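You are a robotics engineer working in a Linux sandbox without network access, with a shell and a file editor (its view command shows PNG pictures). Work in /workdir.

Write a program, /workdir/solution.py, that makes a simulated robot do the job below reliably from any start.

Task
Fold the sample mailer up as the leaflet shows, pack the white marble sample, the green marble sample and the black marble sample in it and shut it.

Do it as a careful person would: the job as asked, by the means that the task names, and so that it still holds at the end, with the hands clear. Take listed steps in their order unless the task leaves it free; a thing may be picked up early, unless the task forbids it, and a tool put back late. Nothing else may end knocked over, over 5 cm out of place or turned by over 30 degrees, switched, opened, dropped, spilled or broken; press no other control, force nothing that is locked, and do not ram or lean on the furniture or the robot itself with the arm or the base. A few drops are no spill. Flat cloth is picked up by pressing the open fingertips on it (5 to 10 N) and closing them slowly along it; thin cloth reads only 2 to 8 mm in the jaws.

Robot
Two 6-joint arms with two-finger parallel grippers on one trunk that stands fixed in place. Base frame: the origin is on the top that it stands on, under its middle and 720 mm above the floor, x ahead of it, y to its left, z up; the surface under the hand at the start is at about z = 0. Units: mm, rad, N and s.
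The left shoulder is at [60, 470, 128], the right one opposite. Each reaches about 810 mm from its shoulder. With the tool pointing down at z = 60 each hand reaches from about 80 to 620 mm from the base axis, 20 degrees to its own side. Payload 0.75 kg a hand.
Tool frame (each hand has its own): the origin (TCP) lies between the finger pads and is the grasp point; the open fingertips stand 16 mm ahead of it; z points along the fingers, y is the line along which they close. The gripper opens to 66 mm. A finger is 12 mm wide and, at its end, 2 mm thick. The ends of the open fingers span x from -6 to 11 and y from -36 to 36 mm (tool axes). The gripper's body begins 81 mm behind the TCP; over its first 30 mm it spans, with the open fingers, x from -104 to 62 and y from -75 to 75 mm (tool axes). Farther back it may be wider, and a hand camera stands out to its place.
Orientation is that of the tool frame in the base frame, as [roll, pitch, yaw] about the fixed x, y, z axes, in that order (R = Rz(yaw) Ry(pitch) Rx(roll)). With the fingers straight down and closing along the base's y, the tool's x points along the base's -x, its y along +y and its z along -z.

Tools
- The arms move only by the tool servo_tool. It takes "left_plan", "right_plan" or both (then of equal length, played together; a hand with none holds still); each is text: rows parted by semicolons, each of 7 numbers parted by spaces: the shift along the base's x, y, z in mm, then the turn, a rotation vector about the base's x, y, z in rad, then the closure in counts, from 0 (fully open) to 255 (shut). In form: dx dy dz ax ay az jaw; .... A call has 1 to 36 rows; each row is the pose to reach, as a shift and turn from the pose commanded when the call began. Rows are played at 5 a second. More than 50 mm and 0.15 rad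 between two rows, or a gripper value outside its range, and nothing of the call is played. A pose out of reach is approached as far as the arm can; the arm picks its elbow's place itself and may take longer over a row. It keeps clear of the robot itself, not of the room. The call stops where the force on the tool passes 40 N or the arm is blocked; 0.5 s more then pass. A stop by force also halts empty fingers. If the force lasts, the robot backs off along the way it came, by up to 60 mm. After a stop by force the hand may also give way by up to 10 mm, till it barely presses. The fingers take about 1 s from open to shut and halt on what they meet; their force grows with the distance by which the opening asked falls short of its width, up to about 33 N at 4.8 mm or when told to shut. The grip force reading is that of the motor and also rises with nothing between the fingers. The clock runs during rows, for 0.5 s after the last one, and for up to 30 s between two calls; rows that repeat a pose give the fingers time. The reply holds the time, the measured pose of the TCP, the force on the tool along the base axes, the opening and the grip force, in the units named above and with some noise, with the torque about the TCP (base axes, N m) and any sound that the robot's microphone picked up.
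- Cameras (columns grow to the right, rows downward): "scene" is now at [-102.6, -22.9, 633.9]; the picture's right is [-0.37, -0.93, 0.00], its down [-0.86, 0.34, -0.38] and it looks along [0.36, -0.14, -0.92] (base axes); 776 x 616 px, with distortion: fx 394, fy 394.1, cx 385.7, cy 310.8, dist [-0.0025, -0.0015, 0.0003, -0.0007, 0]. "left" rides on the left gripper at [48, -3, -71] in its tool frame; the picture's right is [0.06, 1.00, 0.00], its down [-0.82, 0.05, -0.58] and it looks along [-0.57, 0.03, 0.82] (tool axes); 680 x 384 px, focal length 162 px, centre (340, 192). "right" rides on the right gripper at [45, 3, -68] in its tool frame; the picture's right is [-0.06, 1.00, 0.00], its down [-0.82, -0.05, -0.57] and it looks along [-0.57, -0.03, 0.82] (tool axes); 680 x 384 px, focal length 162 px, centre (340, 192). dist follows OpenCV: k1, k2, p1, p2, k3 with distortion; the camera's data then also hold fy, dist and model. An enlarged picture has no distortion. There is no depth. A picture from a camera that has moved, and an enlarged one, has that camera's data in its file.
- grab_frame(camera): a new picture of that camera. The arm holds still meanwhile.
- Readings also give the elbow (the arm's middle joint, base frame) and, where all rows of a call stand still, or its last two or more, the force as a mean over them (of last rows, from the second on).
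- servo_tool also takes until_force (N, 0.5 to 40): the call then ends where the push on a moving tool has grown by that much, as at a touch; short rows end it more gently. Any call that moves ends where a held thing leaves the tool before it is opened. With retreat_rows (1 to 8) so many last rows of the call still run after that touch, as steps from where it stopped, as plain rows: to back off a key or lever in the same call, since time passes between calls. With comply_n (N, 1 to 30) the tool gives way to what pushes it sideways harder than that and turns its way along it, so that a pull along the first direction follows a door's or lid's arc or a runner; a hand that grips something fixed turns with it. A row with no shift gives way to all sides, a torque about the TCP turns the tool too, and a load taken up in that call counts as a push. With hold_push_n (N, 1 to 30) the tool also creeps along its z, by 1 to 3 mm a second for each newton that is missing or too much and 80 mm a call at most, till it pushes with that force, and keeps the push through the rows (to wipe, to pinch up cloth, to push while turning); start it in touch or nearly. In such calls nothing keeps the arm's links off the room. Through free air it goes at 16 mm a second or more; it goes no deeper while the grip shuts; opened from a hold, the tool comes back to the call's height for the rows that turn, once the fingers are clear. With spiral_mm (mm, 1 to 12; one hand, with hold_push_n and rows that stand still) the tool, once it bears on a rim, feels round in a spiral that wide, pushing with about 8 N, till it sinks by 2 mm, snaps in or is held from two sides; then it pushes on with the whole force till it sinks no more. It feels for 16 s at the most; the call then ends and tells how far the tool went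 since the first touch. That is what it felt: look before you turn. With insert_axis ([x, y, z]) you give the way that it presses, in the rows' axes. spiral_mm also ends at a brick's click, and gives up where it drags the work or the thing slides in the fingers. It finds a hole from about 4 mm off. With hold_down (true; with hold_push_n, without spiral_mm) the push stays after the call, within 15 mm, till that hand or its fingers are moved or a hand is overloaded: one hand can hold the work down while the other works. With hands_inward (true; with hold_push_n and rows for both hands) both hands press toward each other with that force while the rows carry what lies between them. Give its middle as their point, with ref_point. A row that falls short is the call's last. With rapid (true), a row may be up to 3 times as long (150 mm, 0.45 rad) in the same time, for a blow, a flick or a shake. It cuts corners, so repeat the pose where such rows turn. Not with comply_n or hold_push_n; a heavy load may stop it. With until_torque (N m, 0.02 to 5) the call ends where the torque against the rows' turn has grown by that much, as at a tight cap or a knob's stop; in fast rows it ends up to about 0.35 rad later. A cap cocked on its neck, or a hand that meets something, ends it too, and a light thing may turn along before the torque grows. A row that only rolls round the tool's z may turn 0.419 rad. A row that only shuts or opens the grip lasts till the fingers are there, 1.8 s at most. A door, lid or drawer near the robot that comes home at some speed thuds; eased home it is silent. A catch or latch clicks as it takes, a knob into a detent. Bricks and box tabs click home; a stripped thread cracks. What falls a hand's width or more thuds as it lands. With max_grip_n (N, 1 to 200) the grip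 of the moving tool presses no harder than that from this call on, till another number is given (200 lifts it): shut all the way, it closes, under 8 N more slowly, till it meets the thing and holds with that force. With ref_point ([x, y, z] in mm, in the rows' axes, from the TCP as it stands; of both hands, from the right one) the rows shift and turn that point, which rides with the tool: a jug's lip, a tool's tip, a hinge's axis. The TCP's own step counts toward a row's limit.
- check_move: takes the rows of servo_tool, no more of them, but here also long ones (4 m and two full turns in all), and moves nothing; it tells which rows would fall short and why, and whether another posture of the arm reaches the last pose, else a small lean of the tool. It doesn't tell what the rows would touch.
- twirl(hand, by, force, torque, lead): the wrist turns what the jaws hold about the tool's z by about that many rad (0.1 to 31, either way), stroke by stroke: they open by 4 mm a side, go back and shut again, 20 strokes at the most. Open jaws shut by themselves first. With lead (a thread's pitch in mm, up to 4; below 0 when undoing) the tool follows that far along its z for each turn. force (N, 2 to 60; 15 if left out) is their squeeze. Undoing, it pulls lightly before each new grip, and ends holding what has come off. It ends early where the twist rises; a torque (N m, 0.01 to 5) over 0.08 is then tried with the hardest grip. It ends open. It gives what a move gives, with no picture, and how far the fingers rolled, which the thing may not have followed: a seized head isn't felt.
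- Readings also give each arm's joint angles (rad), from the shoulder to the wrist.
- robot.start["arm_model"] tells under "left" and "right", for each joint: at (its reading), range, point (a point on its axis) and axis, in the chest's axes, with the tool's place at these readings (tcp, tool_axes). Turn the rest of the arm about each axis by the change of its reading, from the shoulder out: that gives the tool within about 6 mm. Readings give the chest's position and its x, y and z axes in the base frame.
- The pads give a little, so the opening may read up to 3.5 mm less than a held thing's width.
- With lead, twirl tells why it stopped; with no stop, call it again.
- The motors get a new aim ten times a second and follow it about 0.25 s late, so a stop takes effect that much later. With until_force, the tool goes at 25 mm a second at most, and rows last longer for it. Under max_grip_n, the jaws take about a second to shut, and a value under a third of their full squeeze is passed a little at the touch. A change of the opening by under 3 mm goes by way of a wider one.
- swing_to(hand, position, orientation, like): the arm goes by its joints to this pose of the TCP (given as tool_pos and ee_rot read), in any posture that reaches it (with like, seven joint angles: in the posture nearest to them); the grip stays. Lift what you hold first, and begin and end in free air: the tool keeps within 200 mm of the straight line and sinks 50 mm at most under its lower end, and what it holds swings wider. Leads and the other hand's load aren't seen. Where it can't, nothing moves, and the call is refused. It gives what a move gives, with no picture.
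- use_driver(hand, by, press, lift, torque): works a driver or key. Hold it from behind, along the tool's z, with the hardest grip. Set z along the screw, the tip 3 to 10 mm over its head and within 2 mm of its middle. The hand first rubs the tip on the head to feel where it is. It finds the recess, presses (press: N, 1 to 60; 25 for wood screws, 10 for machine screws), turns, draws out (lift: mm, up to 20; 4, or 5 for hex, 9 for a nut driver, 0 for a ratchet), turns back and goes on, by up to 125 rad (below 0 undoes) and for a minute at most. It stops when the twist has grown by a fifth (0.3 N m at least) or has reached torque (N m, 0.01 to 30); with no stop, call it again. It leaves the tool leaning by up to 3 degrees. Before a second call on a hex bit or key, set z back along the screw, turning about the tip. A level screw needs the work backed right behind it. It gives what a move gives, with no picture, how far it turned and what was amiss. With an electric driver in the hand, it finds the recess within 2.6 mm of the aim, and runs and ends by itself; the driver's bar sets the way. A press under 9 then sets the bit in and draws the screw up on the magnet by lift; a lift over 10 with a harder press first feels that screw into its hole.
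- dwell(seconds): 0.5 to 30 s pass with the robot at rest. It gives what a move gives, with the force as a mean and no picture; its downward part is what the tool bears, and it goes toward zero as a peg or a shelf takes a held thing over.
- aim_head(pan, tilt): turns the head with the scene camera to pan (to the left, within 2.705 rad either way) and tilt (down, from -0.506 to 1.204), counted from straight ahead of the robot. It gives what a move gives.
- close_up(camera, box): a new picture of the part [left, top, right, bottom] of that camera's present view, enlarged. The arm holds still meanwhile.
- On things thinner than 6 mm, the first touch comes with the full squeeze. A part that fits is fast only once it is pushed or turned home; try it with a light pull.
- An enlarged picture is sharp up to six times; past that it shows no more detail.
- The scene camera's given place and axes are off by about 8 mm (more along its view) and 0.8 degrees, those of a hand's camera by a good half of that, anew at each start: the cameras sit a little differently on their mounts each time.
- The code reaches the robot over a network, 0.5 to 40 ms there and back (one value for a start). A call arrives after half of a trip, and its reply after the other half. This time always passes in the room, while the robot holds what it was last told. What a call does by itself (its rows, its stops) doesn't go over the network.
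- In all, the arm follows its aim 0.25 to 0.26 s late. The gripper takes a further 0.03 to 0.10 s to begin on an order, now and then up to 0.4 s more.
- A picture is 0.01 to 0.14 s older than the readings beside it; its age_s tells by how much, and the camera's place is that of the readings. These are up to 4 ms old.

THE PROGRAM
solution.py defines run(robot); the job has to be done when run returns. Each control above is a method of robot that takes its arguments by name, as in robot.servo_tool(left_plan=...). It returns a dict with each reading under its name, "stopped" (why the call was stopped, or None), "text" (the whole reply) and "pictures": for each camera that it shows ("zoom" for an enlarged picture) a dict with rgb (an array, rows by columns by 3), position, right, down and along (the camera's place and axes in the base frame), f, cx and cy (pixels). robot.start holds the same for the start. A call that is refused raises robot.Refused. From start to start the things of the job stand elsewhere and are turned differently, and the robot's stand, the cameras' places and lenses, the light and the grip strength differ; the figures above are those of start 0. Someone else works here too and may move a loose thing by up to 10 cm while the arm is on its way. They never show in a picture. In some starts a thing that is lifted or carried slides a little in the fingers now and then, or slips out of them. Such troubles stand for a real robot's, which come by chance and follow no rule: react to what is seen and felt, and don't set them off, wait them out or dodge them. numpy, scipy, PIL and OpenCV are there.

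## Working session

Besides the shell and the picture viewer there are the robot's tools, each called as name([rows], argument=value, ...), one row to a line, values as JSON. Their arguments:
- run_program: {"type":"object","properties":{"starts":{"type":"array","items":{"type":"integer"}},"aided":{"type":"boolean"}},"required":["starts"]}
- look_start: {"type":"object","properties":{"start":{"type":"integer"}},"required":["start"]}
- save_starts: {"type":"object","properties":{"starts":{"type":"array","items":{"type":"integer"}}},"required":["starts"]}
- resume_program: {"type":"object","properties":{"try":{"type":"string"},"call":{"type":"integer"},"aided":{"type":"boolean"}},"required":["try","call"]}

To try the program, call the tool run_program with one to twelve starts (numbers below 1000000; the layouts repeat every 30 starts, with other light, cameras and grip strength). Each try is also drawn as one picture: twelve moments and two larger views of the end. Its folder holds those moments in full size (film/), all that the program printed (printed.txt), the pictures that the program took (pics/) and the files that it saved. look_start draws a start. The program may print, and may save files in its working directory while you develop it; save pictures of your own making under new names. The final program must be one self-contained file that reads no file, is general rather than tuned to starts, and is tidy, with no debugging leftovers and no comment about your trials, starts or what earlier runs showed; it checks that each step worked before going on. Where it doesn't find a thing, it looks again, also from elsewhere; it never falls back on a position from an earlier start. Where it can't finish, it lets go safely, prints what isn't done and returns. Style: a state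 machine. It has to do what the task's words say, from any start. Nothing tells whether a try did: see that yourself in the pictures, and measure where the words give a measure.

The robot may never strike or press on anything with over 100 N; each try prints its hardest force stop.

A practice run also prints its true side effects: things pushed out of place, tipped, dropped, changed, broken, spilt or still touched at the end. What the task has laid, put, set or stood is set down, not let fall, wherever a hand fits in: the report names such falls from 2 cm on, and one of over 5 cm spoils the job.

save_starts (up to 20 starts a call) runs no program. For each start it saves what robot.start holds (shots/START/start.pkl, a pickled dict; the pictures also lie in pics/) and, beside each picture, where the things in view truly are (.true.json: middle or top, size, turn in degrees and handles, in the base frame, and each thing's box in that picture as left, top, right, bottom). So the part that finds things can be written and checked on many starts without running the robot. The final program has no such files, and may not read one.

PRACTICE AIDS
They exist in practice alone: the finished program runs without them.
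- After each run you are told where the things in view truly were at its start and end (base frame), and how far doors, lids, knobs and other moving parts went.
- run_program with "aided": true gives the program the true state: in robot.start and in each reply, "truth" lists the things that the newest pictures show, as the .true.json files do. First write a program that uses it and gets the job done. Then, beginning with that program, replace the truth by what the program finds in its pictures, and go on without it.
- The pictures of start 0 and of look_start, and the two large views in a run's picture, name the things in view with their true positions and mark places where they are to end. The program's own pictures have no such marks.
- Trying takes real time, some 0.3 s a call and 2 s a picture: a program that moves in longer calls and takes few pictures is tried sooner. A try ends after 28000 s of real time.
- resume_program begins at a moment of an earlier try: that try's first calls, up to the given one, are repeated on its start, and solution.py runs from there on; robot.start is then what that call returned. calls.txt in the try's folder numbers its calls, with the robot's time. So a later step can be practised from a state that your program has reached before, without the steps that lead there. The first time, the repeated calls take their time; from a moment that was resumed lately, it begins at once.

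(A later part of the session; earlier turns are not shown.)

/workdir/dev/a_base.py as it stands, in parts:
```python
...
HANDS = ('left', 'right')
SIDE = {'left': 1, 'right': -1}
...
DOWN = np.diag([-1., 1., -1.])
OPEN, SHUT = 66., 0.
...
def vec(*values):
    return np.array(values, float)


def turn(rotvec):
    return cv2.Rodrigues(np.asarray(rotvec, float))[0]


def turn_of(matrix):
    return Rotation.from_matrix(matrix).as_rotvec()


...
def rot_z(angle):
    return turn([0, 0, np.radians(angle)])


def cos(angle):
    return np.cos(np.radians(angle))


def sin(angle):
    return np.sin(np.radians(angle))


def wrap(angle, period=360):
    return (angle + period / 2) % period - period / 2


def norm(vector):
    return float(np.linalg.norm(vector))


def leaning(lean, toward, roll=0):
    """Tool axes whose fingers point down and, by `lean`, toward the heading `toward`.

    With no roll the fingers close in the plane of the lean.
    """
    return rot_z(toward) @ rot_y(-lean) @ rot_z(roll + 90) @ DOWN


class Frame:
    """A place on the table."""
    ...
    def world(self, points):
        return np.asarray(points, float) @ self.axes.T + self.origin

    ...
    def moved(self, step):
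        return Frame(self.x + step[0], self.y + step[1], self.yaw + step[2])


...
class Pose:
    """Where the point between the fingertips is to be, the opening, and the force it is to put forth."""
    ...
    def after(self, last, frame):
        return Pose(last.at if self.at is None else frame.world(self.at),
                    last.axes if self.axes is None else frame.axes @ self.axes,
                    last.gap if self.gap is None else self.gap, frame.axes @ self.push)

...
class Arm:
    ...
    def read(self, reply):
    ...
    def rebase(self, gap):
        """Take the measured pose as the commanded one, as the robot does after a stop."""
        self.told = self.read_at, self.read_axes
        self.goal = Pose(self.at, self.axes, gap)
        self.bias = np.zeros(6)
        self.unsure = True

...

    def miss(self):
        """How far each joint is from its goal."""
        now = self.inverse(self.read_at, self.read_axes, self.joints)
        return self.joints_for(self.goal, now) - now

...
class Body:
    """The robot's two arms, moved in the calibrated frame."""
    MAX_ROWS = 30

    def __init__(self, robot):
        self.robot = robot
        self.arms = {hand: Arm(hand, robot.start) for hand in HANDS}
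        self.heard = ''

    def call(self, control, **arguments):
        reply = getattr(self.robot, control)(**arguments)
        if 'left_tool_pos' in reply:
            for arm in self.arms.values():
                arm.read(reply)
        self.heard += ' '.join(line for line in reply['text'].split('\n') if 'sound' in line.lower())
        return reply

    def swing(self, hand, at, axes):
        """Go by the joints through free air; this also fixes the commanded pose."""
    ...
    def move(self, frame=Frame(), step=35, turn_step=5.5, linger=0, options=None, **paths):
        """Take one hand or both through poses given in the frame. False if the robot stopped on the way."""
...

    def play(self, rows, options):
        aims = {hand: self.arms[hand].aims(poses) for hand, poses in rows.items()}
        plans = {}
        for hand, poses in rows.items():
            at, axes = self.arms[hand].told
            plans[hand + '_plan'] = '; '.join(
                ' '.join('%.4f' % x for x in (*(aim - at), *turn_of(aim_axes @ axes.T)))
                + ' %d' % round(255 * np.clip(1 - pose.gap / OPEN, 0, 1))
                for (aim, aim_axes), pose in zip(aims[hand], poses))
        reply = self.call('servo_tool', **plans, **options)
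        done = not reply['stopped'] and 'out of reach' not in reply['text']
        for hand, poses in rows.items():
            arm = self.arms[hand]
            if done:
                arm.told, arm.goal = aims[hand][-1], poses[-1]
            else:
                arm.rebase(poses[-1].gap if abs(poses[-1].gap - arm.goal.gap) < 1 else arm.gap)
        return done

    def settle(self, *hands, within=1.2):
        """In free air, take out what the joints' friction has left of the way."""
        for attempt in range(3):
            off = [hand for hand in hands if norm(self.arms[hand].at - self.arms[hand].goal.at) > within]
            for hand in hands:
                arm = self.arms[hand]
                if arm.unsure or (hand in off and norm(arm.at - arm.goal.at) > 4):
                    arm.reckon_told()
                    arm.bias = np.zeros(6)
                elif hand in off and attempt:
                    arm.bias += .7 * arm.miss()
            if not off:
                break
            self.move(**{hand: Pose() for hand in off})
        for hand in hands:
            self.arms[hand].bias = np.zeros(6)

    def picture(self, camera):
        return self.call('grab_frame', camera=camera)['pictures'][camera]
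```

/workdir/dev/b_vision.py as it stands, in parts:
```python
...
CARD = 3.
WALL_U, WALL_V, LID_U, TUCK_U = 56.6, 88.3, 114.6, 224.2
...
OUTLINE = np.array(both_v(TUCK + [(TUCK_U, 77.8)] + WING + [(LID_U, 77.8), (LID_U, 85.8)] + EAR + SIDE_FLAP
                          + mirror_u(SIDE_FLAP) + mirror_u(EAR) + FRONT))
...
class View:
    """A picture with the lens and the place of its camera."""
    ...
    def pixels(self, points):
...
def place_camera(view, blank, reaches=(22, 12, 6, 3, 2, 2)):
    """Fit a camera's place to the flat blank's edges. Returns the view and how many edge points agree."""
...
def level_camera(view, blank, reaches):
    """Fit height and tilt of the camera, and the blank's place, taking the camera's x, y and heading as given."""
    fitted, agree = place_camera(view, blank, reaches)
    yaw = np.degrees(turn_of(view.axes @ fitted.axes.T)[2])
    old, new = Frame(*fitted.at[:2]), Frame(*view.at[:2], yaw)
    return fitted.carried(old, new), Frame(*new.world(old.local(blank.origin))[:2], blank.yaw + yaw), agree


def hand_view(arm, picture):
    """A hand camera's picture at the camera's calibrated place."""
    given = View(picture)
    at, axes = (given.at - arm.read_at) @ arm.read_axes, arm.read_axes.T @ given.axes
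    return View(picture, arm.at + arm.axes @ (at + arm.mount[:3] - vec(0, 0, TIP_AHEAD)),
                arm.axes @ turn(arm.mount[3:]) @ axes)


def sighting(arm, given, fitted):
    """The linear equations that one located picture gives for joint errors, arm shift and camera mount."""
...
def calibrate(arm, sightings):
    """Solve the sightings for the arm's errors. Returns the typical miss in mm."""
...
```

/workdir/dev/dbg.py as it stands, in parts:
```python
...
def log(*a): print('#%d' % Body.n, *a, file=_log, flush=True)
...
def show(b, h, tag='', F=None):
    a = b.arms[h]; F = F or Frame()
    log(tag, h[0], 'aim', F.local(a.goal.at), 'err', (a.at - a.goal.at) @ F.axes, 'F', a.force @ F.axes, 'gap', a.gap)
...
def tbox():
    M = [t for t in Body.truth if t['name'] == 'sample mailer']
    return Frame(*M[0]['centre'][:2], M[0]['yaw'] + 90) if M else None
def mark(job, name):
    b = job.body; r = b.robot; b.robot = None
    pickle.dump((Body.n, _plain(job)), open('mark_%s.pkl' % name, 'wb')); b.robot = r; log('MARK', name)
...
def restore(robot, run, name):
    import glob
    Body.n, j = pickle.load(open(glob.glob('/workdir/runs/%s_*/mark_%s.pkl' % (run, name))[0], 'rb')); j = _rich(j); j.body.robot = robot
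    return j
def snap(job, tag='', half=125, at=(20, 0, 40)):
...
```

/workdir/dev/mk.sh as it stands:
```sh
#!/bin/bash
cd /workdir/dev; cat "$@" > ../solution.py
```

```bash
cd /workdir; python3 - <<'E'
s=open('dev/a_base.py').read()
old=s[s.index("    def play(self, rows, options):"):s.index("    def settle(self")]
new='''    def play(self, rows, options):
        aims = {hand: [self.arms[hand].told] + self.arms[hand].aims(poses) for hand, poses in rows.items()}
        plans = {hand + '_plan': [] for hand in rows}
        for k in range(len(next(iter(rows.values())))):
            steps = {hand: (aim[k + 1][0] - aim[k][0], turn_of(aim[k + 1][1] @ aim[k][1].T)) for hand, aim in aims.items()}
            parts = 1 + int(max(max(norm(shift) / 48, norm(twist) / .14) for shift, twist in steps.values()))
            for hand, (shift, twist) in steps.items():
                (at, axes), (from_at, from_axes) = aims[hand][0], aims[hand][k]
                for share in np.arange(1, parts + 1) / parts:
                    row = *(from_at + share * shift - at), *turn_of(turn(share * twist) @ from_axes @ axes.T)
                    plans[hand + '_plan'].append(' '.join('%.4f' % x for x in row)
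                                                 + ' %d' % round(255 * np.clip(1 - rows[hand][k].gap / OPEN, 0, 1)))
        reply = self.call('servo_tool', **{key: '; '.join(plan) for key, plan in plans.items()}, **options)
        done = not reply['stopped'] and 'out of reach' not in reply['text']
        for hand, poses in rows.items():
            arm = self.arms[hand]
            if done:
                arm.told, arm.goal = aims[hand][-1], poses[-1]
            else:
                arm.rebase(poses[-1].gap if abs(poses[-1].gap - arm.goal.gap) < 1 else arm.gap)
        return done

    def route(self, hand, frame, pose, height):
        """The way to a pose over the given height, with the wrist kept off its stop."""
        arm = self.arms[hand]
        start, goal = arm.goal, pose.after(arm.goal, frame)
        (lean, roll), (new_lean, new_roll) = arm.wrist(start), arm.wrist(goal)
        way = [Pose((*start.at[:2], max(start.at[2], height)))]
        for share in np.linspace(.2, 1, 5):
            at = start.at + share * (goal.at - start.at)
            axes = turn(lean + share * (new_lean - lean)) @ rot_z(roll + share * (new_roll - roll)) @ DOWN
            way.append(Pose((*at[:2], max(at[2], height)), axes, goal.gap))
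        return way + [Pose(goal.at)]

    def travel(self, frame=Frame(), height=0, **poses):
        """Take one hand or both through free air to poses given in the frame."""
        done = self.move(step=45, turn_step=7, **{hand: self.route(hand, frame, pose, height) for hand, pose in poses.items()})
        self.settle(*poses)
        return done

    def feel(self, hand, way, reach):
        """Go along the way until the fingertips meet something firm. False if they do not within the reach."""
        arm, way = self.arms[hand], np.asarray(way, float)
        for _ in range(int(np.ceil(reach / 4))):
            before = arm.at
            self.move(step=2.5, **{hand: Pose(arm.goal.at + 4 * way)})
            if (arm.goal.at - arm.at) @ way > 3 and (arm.at - before) @ way < 1.5:
                return True
        return False

'''
s=s.replace(old,new).replace("MAX_ROWS = 30","MAX_ROWS = 28")
s=s.replace('''    def miss(self):''','''    def wrist(self, pose):
        """A pose's lean, as a rotation vector, and its roll in degrees within the wrist's range."""
        along = pose.axes[:, 2]
        lean = np.cross([0, 0, -1], along)
        lean *= np.arccos(np.clip(-along[2], -1, 1)) / max(norm(lean), 1e-9)
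        upright = turn(-lean) @ pose.axes @ DOWN
        reach = pose.at - 216 * along - self.points[0]
        heading = np.degrees(np.arctan2(reach[1], reach[0]))
        return lean, heading + wrap(np.degrees(np.arctan2(upright[1, 0], upright[0, 0])) - heading)

    def miss(self):''')
open('dev/a_base.py','w').write(s)
E
cat > dev/x_prep.py <<'E'
class Job: pass
HOME={'left':Pose((230,400,200),DOWN),'right':Pose((280,-420,230),DOWN)}
def side_axes(hand,lean,toward,roll):
    return leaning(lean,toward,roll) if hand=='left' else leaning(lean,-toward,180-roll)
def zoomed(j,F,pts,pad=12):
    px=j.scene.pixels(F.world(pts)); lo,hi=px.min(0)-pad,px.max(0)+pad; c=(lo+hi)/2; half=max((hi-lo)[0]/2,(hi-lo)[1]/2*776/616); hh=half*616/776
    c=np.clip(c,[half,hh],[775-half,615-hh])
    p=j.body.call('close_up',camera='scene',box=[int(c[0]-half),int(c[1]-hh),int(c[0]+half),int(c[1]+hh)])['pictures']['zoom']
    return View(p,j.scene.at,j.scene.axes)
def drag(j,h,P,way):
    b=j.body; a=b.arms[h]; R=rot_z(90)@DOWN
    b.travel(j.box,60,**{h:Pose((*P,14),R,OPEN)})
    ok=b.feel(h,(0,0,-1),30); z=a.at[2]; show(b,h,'touch %s'%ok,j.box)
    b.move(j.box,**{h:Pose((*P,z),push=(0,0,-5))})
    for F in way:
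        b.move(F,step=12,turn_step=2,options=dict(hold_push_n=6),**{h:Pose((*P,z),R,push=(0,0,-5))}); show(b,h,'dragged',F)
    a.rebase(OPEN); b.move(**{h:Pose(a.at+[0,0,50])}); b.travel(height=60,**{h:HOME[h]})
def prep(robot):
    j=Job(); b=j.body=Body(robot)
    for h in HANDS: b.swing(h,HOME[h].at,DOWN)
    b.call('aim_head',pan=0,tilt=1.1); j.scene=View(b.picture('scene')); j.box=tbox()
    S=sorted([t for t in Body.truth if t['name']=='marble sample'],key=lambda t:t['centre'][0])
    for t,spot in zip(S,[(30,270),(90,270),(150,275)]):
        R=rot_z(wrap(t['yaw']+45,180)-45)@DOWN; P=vec(*t['centre'][:2],0); R2=rot_z(-90)@DOWN
        b.travel(left=Pose(P+[0,0,50],R,OPEN)); b.move(step=12,left=[Pose(P+[0,0,3])])
        b.move(left=Pose(gap=0),linger=3); show(b,'left')
        b.travel(height=60,left=Pose((*spot,30),R2)); b.move(step=12,left=Pose((*spot,2))); b.move(left=Pose(gap=50),linger=3); b.move(left=Pose((*spot,80)))
    b.travel(left=HOME['left'])
    goal=Frame(180,-20,40)
    for it in range(3):
        b.picture('scene'); B=j.box=tbox(); log('box',B.x,B.y,B.yaw)
        if norm(B.origin-goal.origin)<10 and abs(B.yaw-goal.yaw)<4: break
        drag(j,'right',(20,-30),[Frame(100,-100,25),goal] if it==0 else [goal])
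    v=zoomed(j,j.box,np.c_[OUTLINE,0*OUTLINE[:,0]],20); v,j.box,n=level_camera(v,j.box,(40,22,12,6,3,2,2))
    log('scene',n,v.at-j.scene.at,np.degrees(turn_of(v.axes@j.scene.axes.T)),j.box.x,j.box.y,j.box.yaw); j.scene=View(j.scene.picture,v.at,v.axes)
    for h in HANDS:
        a=b.arms[h]; Ss=[]; s=SIDE[h]
        for (x,y,z),lean,toward,roll in CAL:
            b.move(**{h:b.route(h,Frame(j.box.x,j.box.y),Pose((x,s*y,z),side_axes(h,lean,toward,roll),OPEN),0)},step=45,turn_step=7,linger=1)
            p=b.picture(h); guess=hand_view(a,p); v,n=place_camera(guess,j.box)
            log(h,n,v.at-guess.at,np.degrees(turn_of(v.axes@guess.axes.T)),a.joints)
            if n>70: Ss.append(sighting(a,View(p),v)); m=calibrate(a,Ss); a.goal=Pose(a.at,a.axes,OPEN)
        log(h,len(Ss),m,a.joint_error*1e3,a.shift,a.mount[:3],a.mount[3:]*1e3)
        b.travel(height=90,**{h:HOME[h]})
    mark(j,'cal'); return j
CAL=[((40,110,90),0,-90,-90),((30,20,70),5,-90,-10),((-20,30,70),40,-90,0),((110,60,70),35,-150,30),((60,30,90),30,-90,-90),
     ((10,20,70),35,-30,-130),((70,20,70),40,-90,-180),((110,10,90),10,0,-150),((50,130,60),40,-90,-30)]
def run(robot): prep(robot)
E
dev/mk.sh a_base.py b_vision.py dbg.py x_prep.py
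```

```text
(no output)
```

run_program(starts=[29], aided=true)

```text
start 29: the program ran to its end; ended at 211 s after 126 calls; force stops 1, the hardest at 40 N; side effects: none; picture: runs/018_start29/film.png
truly, at the start (base frame, mm): sample mailer middle [56.0, -273.0, 2.0], turned -98.0 degrees; marble sample middle [264.0, -22.0, 8.0], turned -92.0 degrees; sample mailer inside top [60.0, -274.0, 3.0], turned -98.0 degrees; marble sample middle [400.0, -10.0, 8.0], turned -176.0 degrees; marble sample middle [221.0, 112.0, 8.0], turned -149.0 degrees; tumbler barrel middle [415.0, 425.0, 50.0], turned -90.0 degrees; thumb nut middle [395.0, 315.0, 8.0], turned 90.0 degrees; barrel lid middle [295.0, 315.0, 13.0], turned -90.0 degrees; tumbler frame middle [365.0, 663.0, 48.0], turned -90.0 degrees; leaflet middle [628.0, 640.0, 133.0], turned -90.0 degrees; sample mailer tuck flap middle [303.0, -308.0, 2.0], turned to -0.0 degrees (shut 90.0, open 0.0); leaflet middle [510.0, -277.0, 133.0], turned -85.0 degrees; sample mailer right lid wing middle [211.0, -394.0, 2.0], turned to 0.0 degrees (shut 90.0, open 0.0); sample mailer lid middle [223.0, -297.0, 2.0], turned to -0.0 degrees (shut 90.0, open 0.0); sample mailer right back ear middle [124.0, -394.0, 2.0], turned to 0.0 degrees (shut 90.0, open 0.0); sample mailer back wall middle [140.0, -285.0, 2.0], turned to -0.0 degrees (shut 90.0, open 0.0)
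truly, at the end (base frame, mm): sample mailer middle [185.0, -42.0, 2.0], turned -121.0 degrees; marble sample middle [93.0, 268.0, 8.0], turned -91.0 degrees; sample mailer inside top [189.0, -44.0, 3.0], turned -121.0 degrees; marble sample middle [152.0, 277.0, 8.0], turned 90.0 degrees; marble sample middle [33.0, 275.0, 8.0], turned 90.0 degrees; barrel lid middle [295.0, 315.0, 13.0], turned -90.0 degrees; tumbler barrel middle [415.0, 425.0, 50.0], turned -90.0 degrees; thumb nut middle [395.0, 315.0, 8.0], turned 90.0 degrees; bearing block middle [240.0, 585.0, 14.0], turned -93.0 degrees; bearing block middle [240.0, 645.0, 14.0], turned -80.0 degrees; sample mailer right lid wing middle [280.0, -214.0, 2.0], turned to 0.3 degrees (shut 90.0, open 0.0); leaflet middle [540.0, -282.0, 133.0], turned -92.0 degrees; sample mailer left inner wall middle [279.0, 114.0, 2.0], turned to 0.0 degrees (shut 90.0, open 0.0); sample mailer right back ear middle [201.0, -179.0, 2.0], turned to 0.0 degrees (shut 90.0, open 0.0); bearing block middle [240.0, 705.0, 14.0], turned -98.0 degrees; sample mailer tuck flap middle [399.0, -171.0, 2.0], turned to -0.1 degrees (shut 90.0, open 0.0)
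truly, parts that move: sample mailer tuck flap turns from 90 (shut) to 0 (open) degrees: -0 at the start, -0.1 to -0 on the way, -0.1 at the end; sample mailer right lid wing turns from 90 (shut) to 0 (open) degrees: 0 at the start, 0 to 0.3 on the way, 0.3 at the end; sample mailer lid turns from 90 (shut) to 0 (open) degrees: -0 at the start, -0 to 0.2 on the way, 0.2 at the end; sample mailer right back ear turns from 90 (shut) to 0 (open) degrees: 0 at the start, 0 to 0 on the way, 0 at the end; sample mailer back wall turns from 90 (shut) to 0 (open) degrees: -0 at the start, -0 to -0 on the way, 0 at the end; sample mailer left lid wing turns from 90 (shut) to 0 (open) degrees: 0 at the start, 0 to 0.1 on the way, 0.1 at the end; sample mailer right outer wall turns from 90 (shut) to 0 (open) degrees: -0 at the start, -0 to 0.3 on the way, 0 at the end; sample mailer left inner wall turns from 90 (shut) to 0 (open) degrees: 0 at the start, 0 to 0 on the way, 0 at the end
```

```bash
/workdir/dev/L
```

```text
/workdir/runs/018_start29
#9  l aim [221. 112.   3.] err [ 0.3  1.1 -1.3] F [ 0.9 -0.4  5.1] gap 33.9
#20  l aim [264. -22.   3.] err [-1.   1.1 -1.5] F [-1.   3.4 -0.6] gap 34.2
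#31  l aim [400. -10.   3.] err [-1.5  0.9 -0.4] F [-0.1  0.  -0.3] gap 34.1
#38 box 56.0 -273.0 -8.0
#45 touch True r aim [ 20. -30.   2.] err [-0.6  0.7  3.4] F [ 1.8 -8.  25.4] gap 65.6
#47 !! stopped in row 4 (right hand): the force on the tool passed its limit at 40 N (the readings are from after the stop); the commanded pose is now the measured one
#47 dragged r aim [-105.9 -164.     5.6] err [0. 0. 0.] F [1.9 0.9 0.5] gap 66.0
#48 dragged r aim [ 20.  -30.    5.4] err [-7.9  2.7 -0.4] F [-6.2 -1.9  7.1] gap 66.1
#53 box 139.0 -91.0 -21.0
#59 touch True r aim [ 20. -30.   2.] err [ 0.6 -0.2  3.6] F [ 0.4 -3.5 14. ] gap 65.7
#62 dragged r aim [ 20.  -30.    5.6] err [-7.4  1.1 -0.6] F [-6.1 -2.   6.7] gap 66.1
#68 box 174.0 -49.0 -29.0
#74 touch True r aim [ 20. -30.   2.] err [-0.  -0.1  4. ] F [ 1.4 -3.9  9.7] gap 65.9
#77 dragged r aim [ 20. -30.   6.] err [-7.4  5.5 -0.9] F [-6.1 -0.3  6.4] gap 66.1
#83 scene 213 [ 0.   0.  -1.5] [1. 1. 0.] 174.43911934611907 -36.28557251869025 -30.60949491064803
#85 left 212 [-8.5  6.6  0.5] [0.4 1.  0.3] [ 1.2  0.3  1.6  0.   1.3 -0.4]
#87 left 155 [1.4 2.3 0.2] [ 0.2 -0.5  0.1] [1.3 0.5 1.3 0.  1.2 1.1]
#89 left 171 [-1.5 -3.9  2.2] [-0.   0.3 -0.4] [1.3 0.2 2.  0.6 0.3 0.7]
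#91 left 183 [-1.1  0.7 -1.6] [0.5 0.  0.3] [0.9 0.7 1.2 0.6 1.4 0.2]
#93 left 162 [-0.4  0.8 -0.5] [-0.1  0.  -0.1] [ 1.1  0.3  1.7  0.3  0.7 -0.7]
#95 left 131 [-0.3 -1.   2.6] [ 0.   0.1 -0.1] [ 1.5  0.4  1.7 -0.7  0.8  0.7]
#97 left 160 [-2.1  0.7 -1.1] [-0.1  0.  -0.1] [ 1.1  0.3  1.8  0.7  0.4 -2.6]
#99 left 104 [ 0.6 -0.7  1.6] [0.4 0.1 0.1] [ 1.2  0.7  0.9 -0.2  1.4  0.2]
#101 left 176 [-2.  -0.1  0.7] [0.2 0.1 0. ] [ 1.   0.1  2.2  1.   0.4 -0.4]
#101 left 9 0.6855235416599423 [-1.4 -3.7 -2.8  4.4 24.9  4.2] [-8.6  5.7  0.4] [-1.8  0.3  2.6] [ 2.3 -3.5 -0.1]
#107 right 196 [-11.9   6.   -1.3] [-0.6 -3.1  1. ] [ 1.1  0.1  1.9  0.   1.2 -0.4]
#109 right 139 [-2.5  3.4  0.5] [-0.5 -0.1 -0.2] [1.2 0.3 1.7 0.1 1.1 1. ]
#111 right 194 [-0.4 -3.8 -1.4] [0.2 0.3 0.3] [ 1.2 -0.   2.3  0.9  0.3  0.4]
#113 right 145 [ 0.5 -0.  -0.3] [-0.1 -0.2 -0.1] [ 0.7  0.5  1.6  0.6  1.4 -0. ]
#115 right 170 [-0.4 -0.2  0.8] [-0.1 -0.1 -0.3] [ 1.   0.1  2.   0.5  0.7 -0.9]
#117 right 143 [ 0.3  1.6 -0.6] [ 0.1  0.  -0.1] [ 1.5  0.1  2.  -0.7  0.8  0.8]
#119 right 168 [0.4 1.2 1.6] [-0.3 -0.1  0.3] [ 0.9  0.1  2.1  1.   0.5 -2.9]
#121 right 130 [-0.3 -0.2 -1. ] [ 0.3 -0.1  0.1] [ 1.1  0.4  1.4 -0.1  1.3  0.1]
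#123 right 144 [-0.9 -1.3 -0.4] [ 0.  -0.1 -0.1] [ 0.7 -0.1  2.5  1.1  0.6 -0.7]
#123 right 9 0.5344284150699804 [ 24.4  -2.4   5.9 -56.7 -16.9  29. ] [-9.9  6.8 -1.3] [ 1.7  1.1 -0.9] [ 2.4 -0.5  1. ]
#126 MARK cal
```

```bash
cd /workdir; python3 - <<'E'
s=open('dev/a_base.py').read()
old=s[s.index("    def feel(self"):s.index("    def settle(self")]
new='''    def feel(self, hand, way, reach):
        """Go along the way until the fingertips meet something firm. False if they do not within the reach."""
        arm, way = self.arms[hand], np.asarray(way, float)
        for _ in range(int(np.ceil(reach / 3))):
            before = arm.at
            self.move(step=2, **{hand: Pose(arm.goal.at + 3 * way)})
            behind, gained = (arm.goal.at - arm.at) @ way, (arm.at - before) @ way
            if (behind > 3 and gained < 1) or -arm.force @ way > 11:
                return True
        return False

'''
s=s.replace(old,new); open('dev/a_base.py','w').write(s)
s=open('dev/x_prep.py').read()
old=s[s.index("def drag("):s.index("def prep(")]
new='''GRIPS=[(u,s*v,0) for u,v in [(0,182),(0,117),(-30,55),(30,55),(85,60),(-85,60),(150,50),(195,50),(178,100),(250,40),(85,112),(-85,112)] for s in (1,-1)]
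def reach_ok(a,P):
    d=P[...,:2]-a.points[0][:2]; r=np.linalg.norm(d,axis=-1); t=np.clip((-a.points[0][:2]*d).sum(-1)/r**2,0,1)
    return (r>230)&(r<570)&(np.linalg.norm(a.points[0][:2]+t[...,None]*d,axis=-1)>105)&(np.linalg.norm(P[...,:2],axis=-1)>135)
def drag(j,goal):
    b=j.body; B=j.box; d=vec(goal.x-B.x,goal.y-B.y,wrap(goal.yaw-B.yaw)); way=[B.moved(d*k) for k in np.linspace(0,1,5)]
    P=np.array([F.world(GRIPS) for F in way]); ok={h:np.flatnonzero(reach_ok(b.arms[h],P).all(0)) for h in HANDS}
    pairs=[((P[:,l,1]-P[:,r,1]).min(),l,r) for l in ok['left'] for r in ok['right']]; pairs=[p for p in pairs if p[0]>190]
    if pairs and abs(d[2])>1: _,l,r=min(pairs,key=lambda p:abs(p[0]-260)); G={'left':l,'right':r}
    else: G={'right':min(ok['right'],key=lambda k:norm(vec(*GRIPS[k])-[40,0,0]))}
    log('grips',{h:GRIPS[k] for h,k in G.items()})
    b.travel(height=60,**{h:Pose(P[0,k]+[0,0,14],DOWN,SHUT) for h,k in G.items()}); z={}
    for h in G: t=b.feel(h,(0,0,-1),30); z[h]=vec(0,0,b.arms[h].at[2]-1); show(b,h,'touch %s'%t)
    b.move(**{h:Pose(P[0,k]+z[h]) for h,k in G.items()})
    b.move(step=12,linger=2,options=dict(hold_push_n=5),**{h:[Pose(p+z[h]) for p in P[1:,k]] for h,k in G.items()})
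    for h in G: show(b,h,'dragged'); b.arms[h].rebase(SHUT)
    b.move(**{h:Pose(b.arms[h].at+[0,0,40]) for h in G}); b.travel(height=60,**{h:HOME[h] for h in G})
'''
s=s.replace(old,new)
s=s.replace('''    for it in range(3):''','''    drag(j,Frame(90,-110,j.box.yaw))
    for it in range(3):''').replace("drag(j,'right',(20,-30),[Frame(100,-100,25),goal] if it==0 else [goal])","drag(j,goal)")
s=s.replace("            log(h,n,v.at-guess.at,np.degrees(turn_of(v.axes@guess.axes.T)),a.joints)\n","").replace("OPEN)); b.move(step=12,left=[Pose(P+[0,0,3])])","OPEN)); b.move(step=12,left=[Pose(P+[0,0,3])])").replace("; show(b,'left')\n","\n")
s=s.replace("def run(robot): prep(robot)\n","")
open('dev/x_prep.py','w').write(s)
E
cat > dev/x_fold.py <<'E'
def hold(j,h,P,axes,force=15,z=CARD):
    b=j.body; a=b.arms[h]; lean=np.degrees(np.arccos(-axes[2,2])); P=vec(*P,z+2.5*sin(lean))
    b.travel(j.box,70,**{h:Pose(P+[0,0,8],axes,SHUT)}); b.move(j.box,step=3,**{h:[Pose(P),Pose(P,push=(0,0,-force))]},linger=1); show(b,h,'hold',j.box)
def finger(at,axes,gap):
    """Pose centre that puts the lower finger's inner corner at the point."""
    y=axes[:,1]*np.sign(axes[2,1]); return np.asarray(at,float)+gap/2*y
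E
cat > dev/e9.py <<'E'
def run(robot):
    j=prep(robot); b=j.body
    hold(j,'right',(-30,-20),leaning(45,60,180),18)
    h='left'; R=leaning(45,180,0); snap(j,'held',150,(100,0,40))
    def P(r,t,N=0,T=0): return Pose(finger((WALL_U+r*cos(t),0,1.7+r*sin(t)),R,40),R,40,push=(-N*cos(t)-T*sin(t),0,-N*sin(t)+T*cos(t)))
    b.travel(j.box,70,left=Pose(finger((287,0,8),R,40),R,40)); log(b.arms[h].joints)
    b.move(j.box,step=3,left=[P(229,0,0,-2),P(219,0,0,-2),P(219,0,4,-2)],linger=1); show(b,h,'edge',j.box); snap(j,'',50,(270,0,10))
    for t in (1.5,3,6,12,20,30,40):
        b.move(j.box,step=6,left=P(219,t,4,1)); show(b,h,t,j.box); snap(j,'',50 if t<5 else 150,(270,0,10) if t<5 else (100,0,40))
E
dev/mk.sh a_base.py b_vision.py dbg.py x_prep.py x_fold.py e9.py
```

```text
(no output)
```

run_program(starts=[29], aided=true)

```text
start 29: the program crashed; ended at 174 s after 124 calls; force stops 1, the hardest at 40 N; side effects: none; picture: runs/019_start29/film.png
truly, at the start (base frame, mm): sample mailer middle [56.0, -273.0, 2.0], turned -98.0 degrees; marble sample middle [264.0, -22.0, 8.0], turned -92.0 degrees; sample mailer inside top [60.0, -274.0, 3.0], turned -98.0 degrees; marble sample middle [400.0, -10.0, 8.0], turned -176.0 degrees; marble sample middle [221.0, 112.0, 8.0], turned -149.0 degrees; tumbler barrel middle [415.0, 425.0, 50.0], turned -90.0 degrees; thumb nut middle [395.0, 315.0, 8.0], turned 90.0 degrees; barrel lid middle [295.0, 315.0, 13.0], turned -90.0 degrees; tumbler frame middle [365.0, 663.0, 48.0], turned -90.0 degrees; leaflet middle [628.0, 640.0, 133.0], turned -90.0 degrees; sample mailer tuck flap middle [303.0, -308.0, 2.0], turned to -0.0 degrees (shut 90.0, open 0.0); leaflet middle [510.0, -277.0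, 133.0], turned -85.0 degrees; sample mailer right lid wing middle [211.0, -394.0, 2.0], turned to 0.0 degrees (shut 90.0, open 0.0); sample mailer lid middle [223.0, -297.0, 2.0], turned to -0.0 degrees (shut 90.0, open 0.0); sample mailer right back ear middle [124.0, -394.0, 2.0], turned to 0.0 degrees (shut 90.0, open 0.0); sample mailer back wall middle [140.0, -285.0, 2.0], turned to -0.0 degrees (shut 90.0, open 0.0)
truly, at the end (base frame, mm): sample mailer middle [168.0, -24.0, 2.0], turned -58.0 degrees; marble sample middle [216.0, 163.0, 8.0], turned -118.0 degrees; sample mailer inside top [172.0, -22.0, 3.0], turned -58.0 degrees; marble sample middle [151.0, 277.0, 8.0], turned 90.0 degrees; marble sample middle [32.0, 274.0, 8.0], turned 89.0 degrees; sample mailer left inner wall middle [72.0, 130.0, 2.0], turned to 0.0 degrees (shut 90.0, open 0.0); sample mailer left wall top middle [89.0, 103.0, 2.0], turned to 0.0 degrees (shut 90.0, open 0.0); sample mailer left outer wall middle [106.0, 76.0, 2.0], turned to 0.0 degrees (shut 90.0, open 0.0); sample mailer left back ear middle [181.0, 114.0, 2.0], turned to 0.6 degrees (shut 90.0, open 0.0); sample mailer left front ear middle [39.0, 25.0, 2.0], turned to 0.2 degrees (shut 90.0, open 0.0); sample mailer left lid wing middle [260.0, 150.0, 2.0], turned to -0.0 degrees (shut 90.0, open 0.0); sample mailer back wall middle [241.0, 22.0, 2.0], turned to -0.0 degrees (shut 90.0, open 0.0); sample mailer front wall middle [96.0, -69.0, 2.0], turned to 0.2 degrees (shut 90.0, open 0.0); sample mailer lid middle [312.0, 66.0, 2.0], turned to 0.0 degrees (shut 90.0, open 0.0); barrel lid middle [295.0, 315.0, 13.0], turned -90.0 degrees; sample mailer tuck flap middle [380.0, 109.0, 2.0], turned to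 0.1 degrees (shut 90.0, open 0.0)
truly, parts that move: sample mailer tuck flap turns from 90 (shut) to 0 (open) degrees: -0 at the start, -0 to 0.1 on the way, 0.1 at the end; sample mailer right lid wing turns from 90 (shut) to 0 (open) degrees: 0 at the start, 0 to 0.1 on the way, 0.1 at the end; sample mailer lid turns from 90 (shut) to 0 (open) degrees: -0 at the start, -0 to -0 on the way, 0 at the end; sample mailer right back ear turns from 90 (shut) to 0 (open) degrees: 0 at the start, 0 to 0 on the way, 0 at the end; sample mailer back wall turns from 90 (shut) to 0 (open) degrees: -0 at the start, -0 to -0 on the way, -0 at the end; sample mailer left lid wing turns from 90 (shut) to 0 (open) degrees: 0 at the start, -0.1 to 0.1 on the way, -0 at the end; sample mailer right outer wall turns from 90 (shut) to 0 (open) degrees: -0 at the start, -0.1 to -0 on the way, 0 at the end; sample mailer left inner wall turns from 90 (shut) to 0 (open) degrees: 0 at the start, 0 to 0.1 on the way, 0 at the end
Traceback (most recent call last):
  File "solution.py", line 651, in run
    j=prep(robot); b=j.body
  File "solution.py", line 639, in prep
    log(h,len(Ss),m,a.joint_error*1e3,a.shift,a.mount[:3],a.mount[3:]*1e3)
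                  ^
UnboundLocalError: cannot access local variable 'm' where it is not associated with a value
```

```bash
/workdir/dev/L
```

```text
/workdir/runs/019_start29
#37 grips {'right': (30, 55, 0)}
#43 touch True r aim [  93.4 -222.7    2. ] err [0.  1.5 2.2] F [ 1.2 -2.3 14.2] gap 0.0
#45 dragged r aim [127.4 -59.7   3.2] err [ 0.1 -0.1  1.6] F [-2.3 -5.3  3.4] gap 0.0
#50 box 66.0 -168.0 -14.0
#50 grips {'right': (30, 55, 0)}
#58 touch True r aim [ 108.4 -121.9   -1. ] err [-0.1 -2.   5.5] F [-0.5 -5.5 17.8] gap 0.0
#60 dragged r aim [167.6  41.4   3.5] err [-2.9 -1.2  1.7] F [-2.1 -7.   5.4] gap 0.0
#64 box 75.0 -73.0 -26.0
#64 grips {'left': (0, 182, 0), 'right': (0, -182, 0)}
#72 touch True l aim [154.8  90.6  -4. ] err [-0.6 -1.2  5. ] F [-2.5  4.8 17.3] gap 0.0
#76 touch True r aim [  -4.8 -236.6    2. ] err [-0.3  1.4  2.3] F [ 3.1 -5.  21. ] gap 0.0
#78 !! stopped in row 19 (right hand): the force on the tool passed its limit at 40 N (the readings are from after the stop); the commanded pose is now the measured one
#78 dragged l aim [101.7 128.8   1.2] err [0. 0. 0.] F [-1.3  0.3  1.2] gap 0.0
#78 dragged r aim [ 168.  -217.2    1.4] err [0. 0. 0.] F [2.8 1.3 1.2] gap 0.0
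#84 box 84.0 -56.0 -10.0
#84 grips {'left': (178, 100, 0), 'right': (0, -182, 0)}
#94 touch True l aim [276.7  11.6  -4. ] err [ 0.7 -1.2  5.1] F [-2.   3.3 10.4] gap 0.0
#99 touch True r aim [  52.4 -235.2   -1. ] err [0.3 0.6 5.5] F [ 2.  -5.  18.3] gap 0.0
#101 dragged l aim [252.1 171.    0.1] err [ 5.2 -9.1  2. ] F [ 1.9 -6.3  6.6] gap 0.0
#101 dragged r aim [ 297.  -159.4    3.5] err [-1.7  2.4  1.1] F [-4.5 -1.9  3.6] gap 0.2
#106 scene 0 [  0.    0.  -22.6] [ 6.4  1.9 -0. ] 47.57163340193681 17.832950989396902 -8.56693218661134
#113 !! left hand out of reach, approached as far as the arm can: row 1 (row 1: the arm would meet the robot's body; short by 7.0 mm and 0.017 rad)
#117 !! left hand out of reach, approached as far as the arm can: row 5 (row 5: the arm would meet the robot's body; short by 6.0 mm and 0.052 rad)
#119 !! left hand out of reach, approached as far as the arm can: row 1 (row 1: the arm would meet the robot's body; short by 10.0 mm and 0.017 rad)
  File "solution.py", line 651, in run
    j=prep(robot); b=j.body
  File "solution.py", line 639, in prep
    log(h,len(Ss),m,a.joint_error*1e3,a.shift,a.mount[:3],a.mount[3:]*1e3)
                  ^
UnboundLocalError: cannot access local variable 'm' where it is not associated with a value
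```

```bash
cd /workdir; python3 - <<'E'
s=open('dev/a_base.py').read()
old=s[s.index("    def feel(self"):s.index("    def settle(self")]
new='''    def bear(self, force, **places):
        """Go to places on the table while pressing down, at whatever height the fingertips have met it."""
        return self.move(step=10, **{hand: Pose((*place[:2], self.arms[hand].at[2]), push=(0, 0, -force))
                                     for hand, place in places.items()})

    def touch_down(self, *hands, force=8.):
        """Sink until the fingertips bear on something. False if they meet nothing within 30 mm."""
        arms = [self.arms[hand] for hand in hands]
        tops = [arm.at[2] for arm in arms]
        while all(top - arm.at[2] < 30 for top, arm in zip(tops, arms)):
            before = [arm.at[2] for arm in arms]
            self.move(**{arm.hand: Pose((*arm.goal.at[:2], arm.at[2] - 1), push=(0, 0, -force)) for arm in arms})
            if all(height - arm.at[2] < .4 and arm.force[2] > 3 for height, arm in zip(before, arms)):
                return True
            for height, arm in zip(before, arms):
                if height - arm.at[2] < .4 and arm.force[2] <= 3:
                    arm.bias += arm.miss()
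        return False

'''
s=s.replace(old,new); open('dev/a_base.py','w').write(s)
E
cat > dev/e9.py <<'E'
def run(robot):
    j=restore(robot,'018','cal'); b=j.body
    def pt(P):
        b.picture('scene'); M={t['name']:t for t in Body.truth}; return tbox()
    for h,gap,force,d in (('right',0,8,(-60,0)),('right',66,8,(0,60)),('right',0,14,(0,-60)),('right',66,14,(0,60)),('right',0,4,(0,-60))):
        B=pt(0); P=B.world((0,0,0)); a=b.arms[h]
        b.travel(height=40,**{h:Pose(P+[0,0,12],DOWN,gap)}); t=b.touch_down(h,force=force); show(b,h,'touch %s'%t); p0=a.at
        for k in (1,2,3): b.bear(force,**{h:P+vec(*d,0)*k/3}); show(b,h)
        dp=a.at-p0; a.bias[:]=0
        b.travel(height=60,**{h:HOME[h]}); C=pt(0); log('RESULT',gap,force,'hand',dp,'box',C.origin-B.origin,C.yaw-B.yaw)
E
dev/mk.sh a_base.py b_vision.py dbg.py x_prep.py x_fold.py e9.py
```

```text
(no output)
```

resume_program(try="018_start29", call=126, aided=true)

```text
start 29: the program ran to its end; ended at 291 s after 66 calls; force stops 2, the hardest at 40 N; side effects: none; picture: runs/020_start29/film.png
truly, at the start (base frame, mm): sample mailer middle [56.0, -273.0, 2.0], turned -98.0 degrees; marble sample middle [264.0, -22.0, 8.0], turned -92.0 degrees; sample mailer inside top [60.0, -274.0, 3.0], turned -98.0 degrees; marble sample middle [400.0, -10.0, 8.0], turned -176.0 degrees; marble sample middle [221.0, 112.0, 8.0], turned -149.0 degrees; tumbler barrel middle [415.0, 425.0, 50.0], turned -90.0 degrees; thumb nut middle [395.0, 315.0, 8.0], turned 90.0 degrees; barrel lid middle [295.0, 315.0, 13.0], turned -90.0 degrees; tumbler frame middle [365.0, 663.0, 48.0], turned -90.0 degrees; leaflet middle [628.0, 640.0, 133.0], turned -90.0 degrees; sample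 mailer tuck flap middle [303.0, -308.0, 2.0], turned to -0.0 degrees (shut 90.0, open 0.0); leaflet middle [510.0, -277.0, 133.0], turned -85.0 degrees; sample mailer right lid wing middle [211.0, -394.0, 2.0], turned to 0.0 degrees (shut 90.0, open 0.0); sample mailer lid middle [223.0, -297.0, 2.0], turned to -0.0 degrees (shut 90.0, open 0.0); sample mailer right back ear middle [124.0, -394.0, 2.0], turned to 0.0 degrees (shut 90.0, open 0.0); sample mailer back wall middle [140.0, -285.0, 2.0], turned to -0.0 degrees (shut 90.0, open 0.0)
truly, at the end (base frame, mm): sample mailer middle [144.0, -34.0, 2.0], turned -117.0 degrees; marble sample middle [93.0, 268.0, 8.0], turned -91.0 degrees; sample mailer inside top [148.0, -35.0, 3.0], turned -117.0 degrees; marble sample middle [152.0, 277.0, 8.0], turned 90.0 degrees; marble sample middle [33.0, 275.0, 8.0], turned 90.0 degrees; barrel lid middle [295.0, 315.0, 13.0], turned -90.0 degrees; tumbler barrel middle [415.0, 425.0, 50.0], turned -90.0 degrees; thumb nut middle [395.0, 315.0, 8.0], turned 90.0 degrees; bearing block middle [240.0, 585.0, 14.0], turned -93.0 degrees; bearing block middle [240.0, 645.0, 14.0], turned -80.0 degrees; leaflet middle [540.0, -282.0, 133.0], turned -92.0 degrees; sample mailer right lid wing middle [250.0, -199.0, 2.0], turned to 0.3 degrees (shut 90.0, open 0.0); sample mailer left inner wall middle [228.0, 128.0, 2.0], turned to 0.0 degrees (shut 90.0, open 0.0); sample mailer left wall top middle [213.0, 99.0, 2.0], turned to -0.0 degrees (shut 90.0, open 0.0); bearing block middle [240.0, 705.0, 14.0], turned -98.0 degrees; tumbler frame middle [365.0, 663.0, 48.0], turned -90.0 degrees
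truly, parts that move: sample mailer tuck flap turns from 90 (shut) to 0 (open) degrees: -0 at the start, -0.1 to -0 on the way, -0.1 at the end; sample mailer right lid wing turns from 90 (shut) to 0 (open) degrees: 0 at the start, 0 to 0.3 on the way, 0.3 at the end; sample mailer lid turns from 90 (shut) to 0 (open) degrees: -0 at the start, -0 to 0.2 on the way, 0 at the end; sample mailer right back ear turns from 90 (shut) to 0 (open) degrees: 0 at the start, 0 to 0.1 on the way, 0.1 at the end; sample mailer back wall turns from 90 (shut) to 0 (open) degrees: -0 at the start, -0 to 0.1 on the way, 0 at the end; sample mailer left lid wing turns from 90 (shut) to 0 (open) degrees: 0 at the start, 0 to 0.1 on the way, 0.1 at the end; sample mailer right outer wall turns from 90 (shut) to 0 (open) degrees: -0 at the start, -0 to 0.5 on the way, 0 at the end; sample mailer left inner wall turns from 90 (shut) to 0 (open) degrees: 0 at the start, 0 to 0 on the way, 0 at the end
```

```bash
/workdir/dev/L
```

```text
/workdir/runs/020_start29
#132 touch True r aim [185.  -42.    1.9] err [-2.1 -3.   1. ] F [-1.  -6.3 19.7] gap 0.0
#133  r aim [165.  -42.    2.9] err [11.2 -3.7  0.2] F [5.4 2.4 8.8] gap 0.0
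#134  r aim [145. -42.   3.] err [ 9.9 -3.9 -0.2] F [5.1 0.1 9.5] gap 0.0
#135  r aim [125.  -42.    2.9] err [10.5 -3.5 -0.1] F [2.8 2.5 5.4] gap 0.0
#139 RESULT 0 8 hand [-47.4  -0.4  -0.1] box [-42.   1.   0.] 1.0
#145 touch True r aim [143.  -41.    2.5] err [-1.  -2.7  0.8] F [-1.8 -9.6 17.2] gap 64.8
#146  r aim [143.  -21.    3.3] err [ 0.7 -3.8 -0. ] F [ 0.2 -9.5 15.9] gap 64.8
#147  r aim [143.   -1.    3.3] err [ 2.4 -3.7  0.1] F [-0.8 -8.7 17.2] gap 64.8
#148  r aim [143.   19.    3.4] err [ 3.3 -4.  -0.1] F [-1.1 -9.8 18.7] gap 64.9
#150 RESULT 66 8 hand [ 4.2 58.7 -0. ] box [ 3. 54.  0.] 0.0
#157 touch True r aim [146.   13.    1.9] err [-0.7 -2.3  1. ] F [ 0.9  2.4 16.4] gap 0.1
#158  r aim [146.   -7.    2.9] err [-2.6  1.4 -0. ] F [ 1.6  7.9 12.5] gap 0.1
#159  r aim [146.  -27.    2.9] err [-2.5  2.5  0.2] F [ 0.8  7.7 12.8] gap 0.1
#160  r aim [146.  -47.    3.1] err [-2.5  2.1 -0.1] F [-0.3  7.8 12.4] gap 0.1
#165 RESULT 0 14 hand [ -1.8 -55.6   0.1] box [ -2. -56.   0.] 2.0
#171 touch True r aim [144.  -43.    2.1] err [-0.1 -2.   1. ] F [ 0.6 -7.6 26.2] gap 64.2
#172 !! stopped in row 3 (right hand): the force on the tool passed its limit at 40 N (the readings are from after the stop); the commanded pose is now the measured one
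#172  r aim [144.7 -34.9   3.3] err [0. 0. 0.] F [0.4 1.5 2.1] gap 66.3
#173  r aim [144.   -3.    3.3] err [ 1.7 -6.5 -0. ] F [ -1.1 -13.8  23.7] gap 64.9
#174  r aim [144.   17.    3.3] err [ 3.  -7.2 -0. ] F [-1.1 -9.1 16.2] gap 64.9
#177 RESULT 66 14 hand [ 3.1 54.8  0.2] box [ 2. 40.  0.] -1.0
#184 touch True r aim [146.   -3.    2.2] err [-0.1 -1.5  0.9] F [1.1 1.1 6.1] gap 0.0
#185  r aim [146.  -23.    3.1] err [-2.8  2.9 -0.2] F [0.5 5.5 2.8] gap 0.0
#186  r aim [146.  -43.    2.9] err [-3.5  2.4 -0.1] F [-0.2  4.5  2.7] gap 0.0
#187  r aim [146.  -63.    2.8] err [-3.2  2.6  0.2] F [0.8 4.5 2.3] gap 0.0
#192 RESULT 0 4 hand [ -3.1 -55.9  -0.1] box [ -2. -31.   0.] 2.0
```

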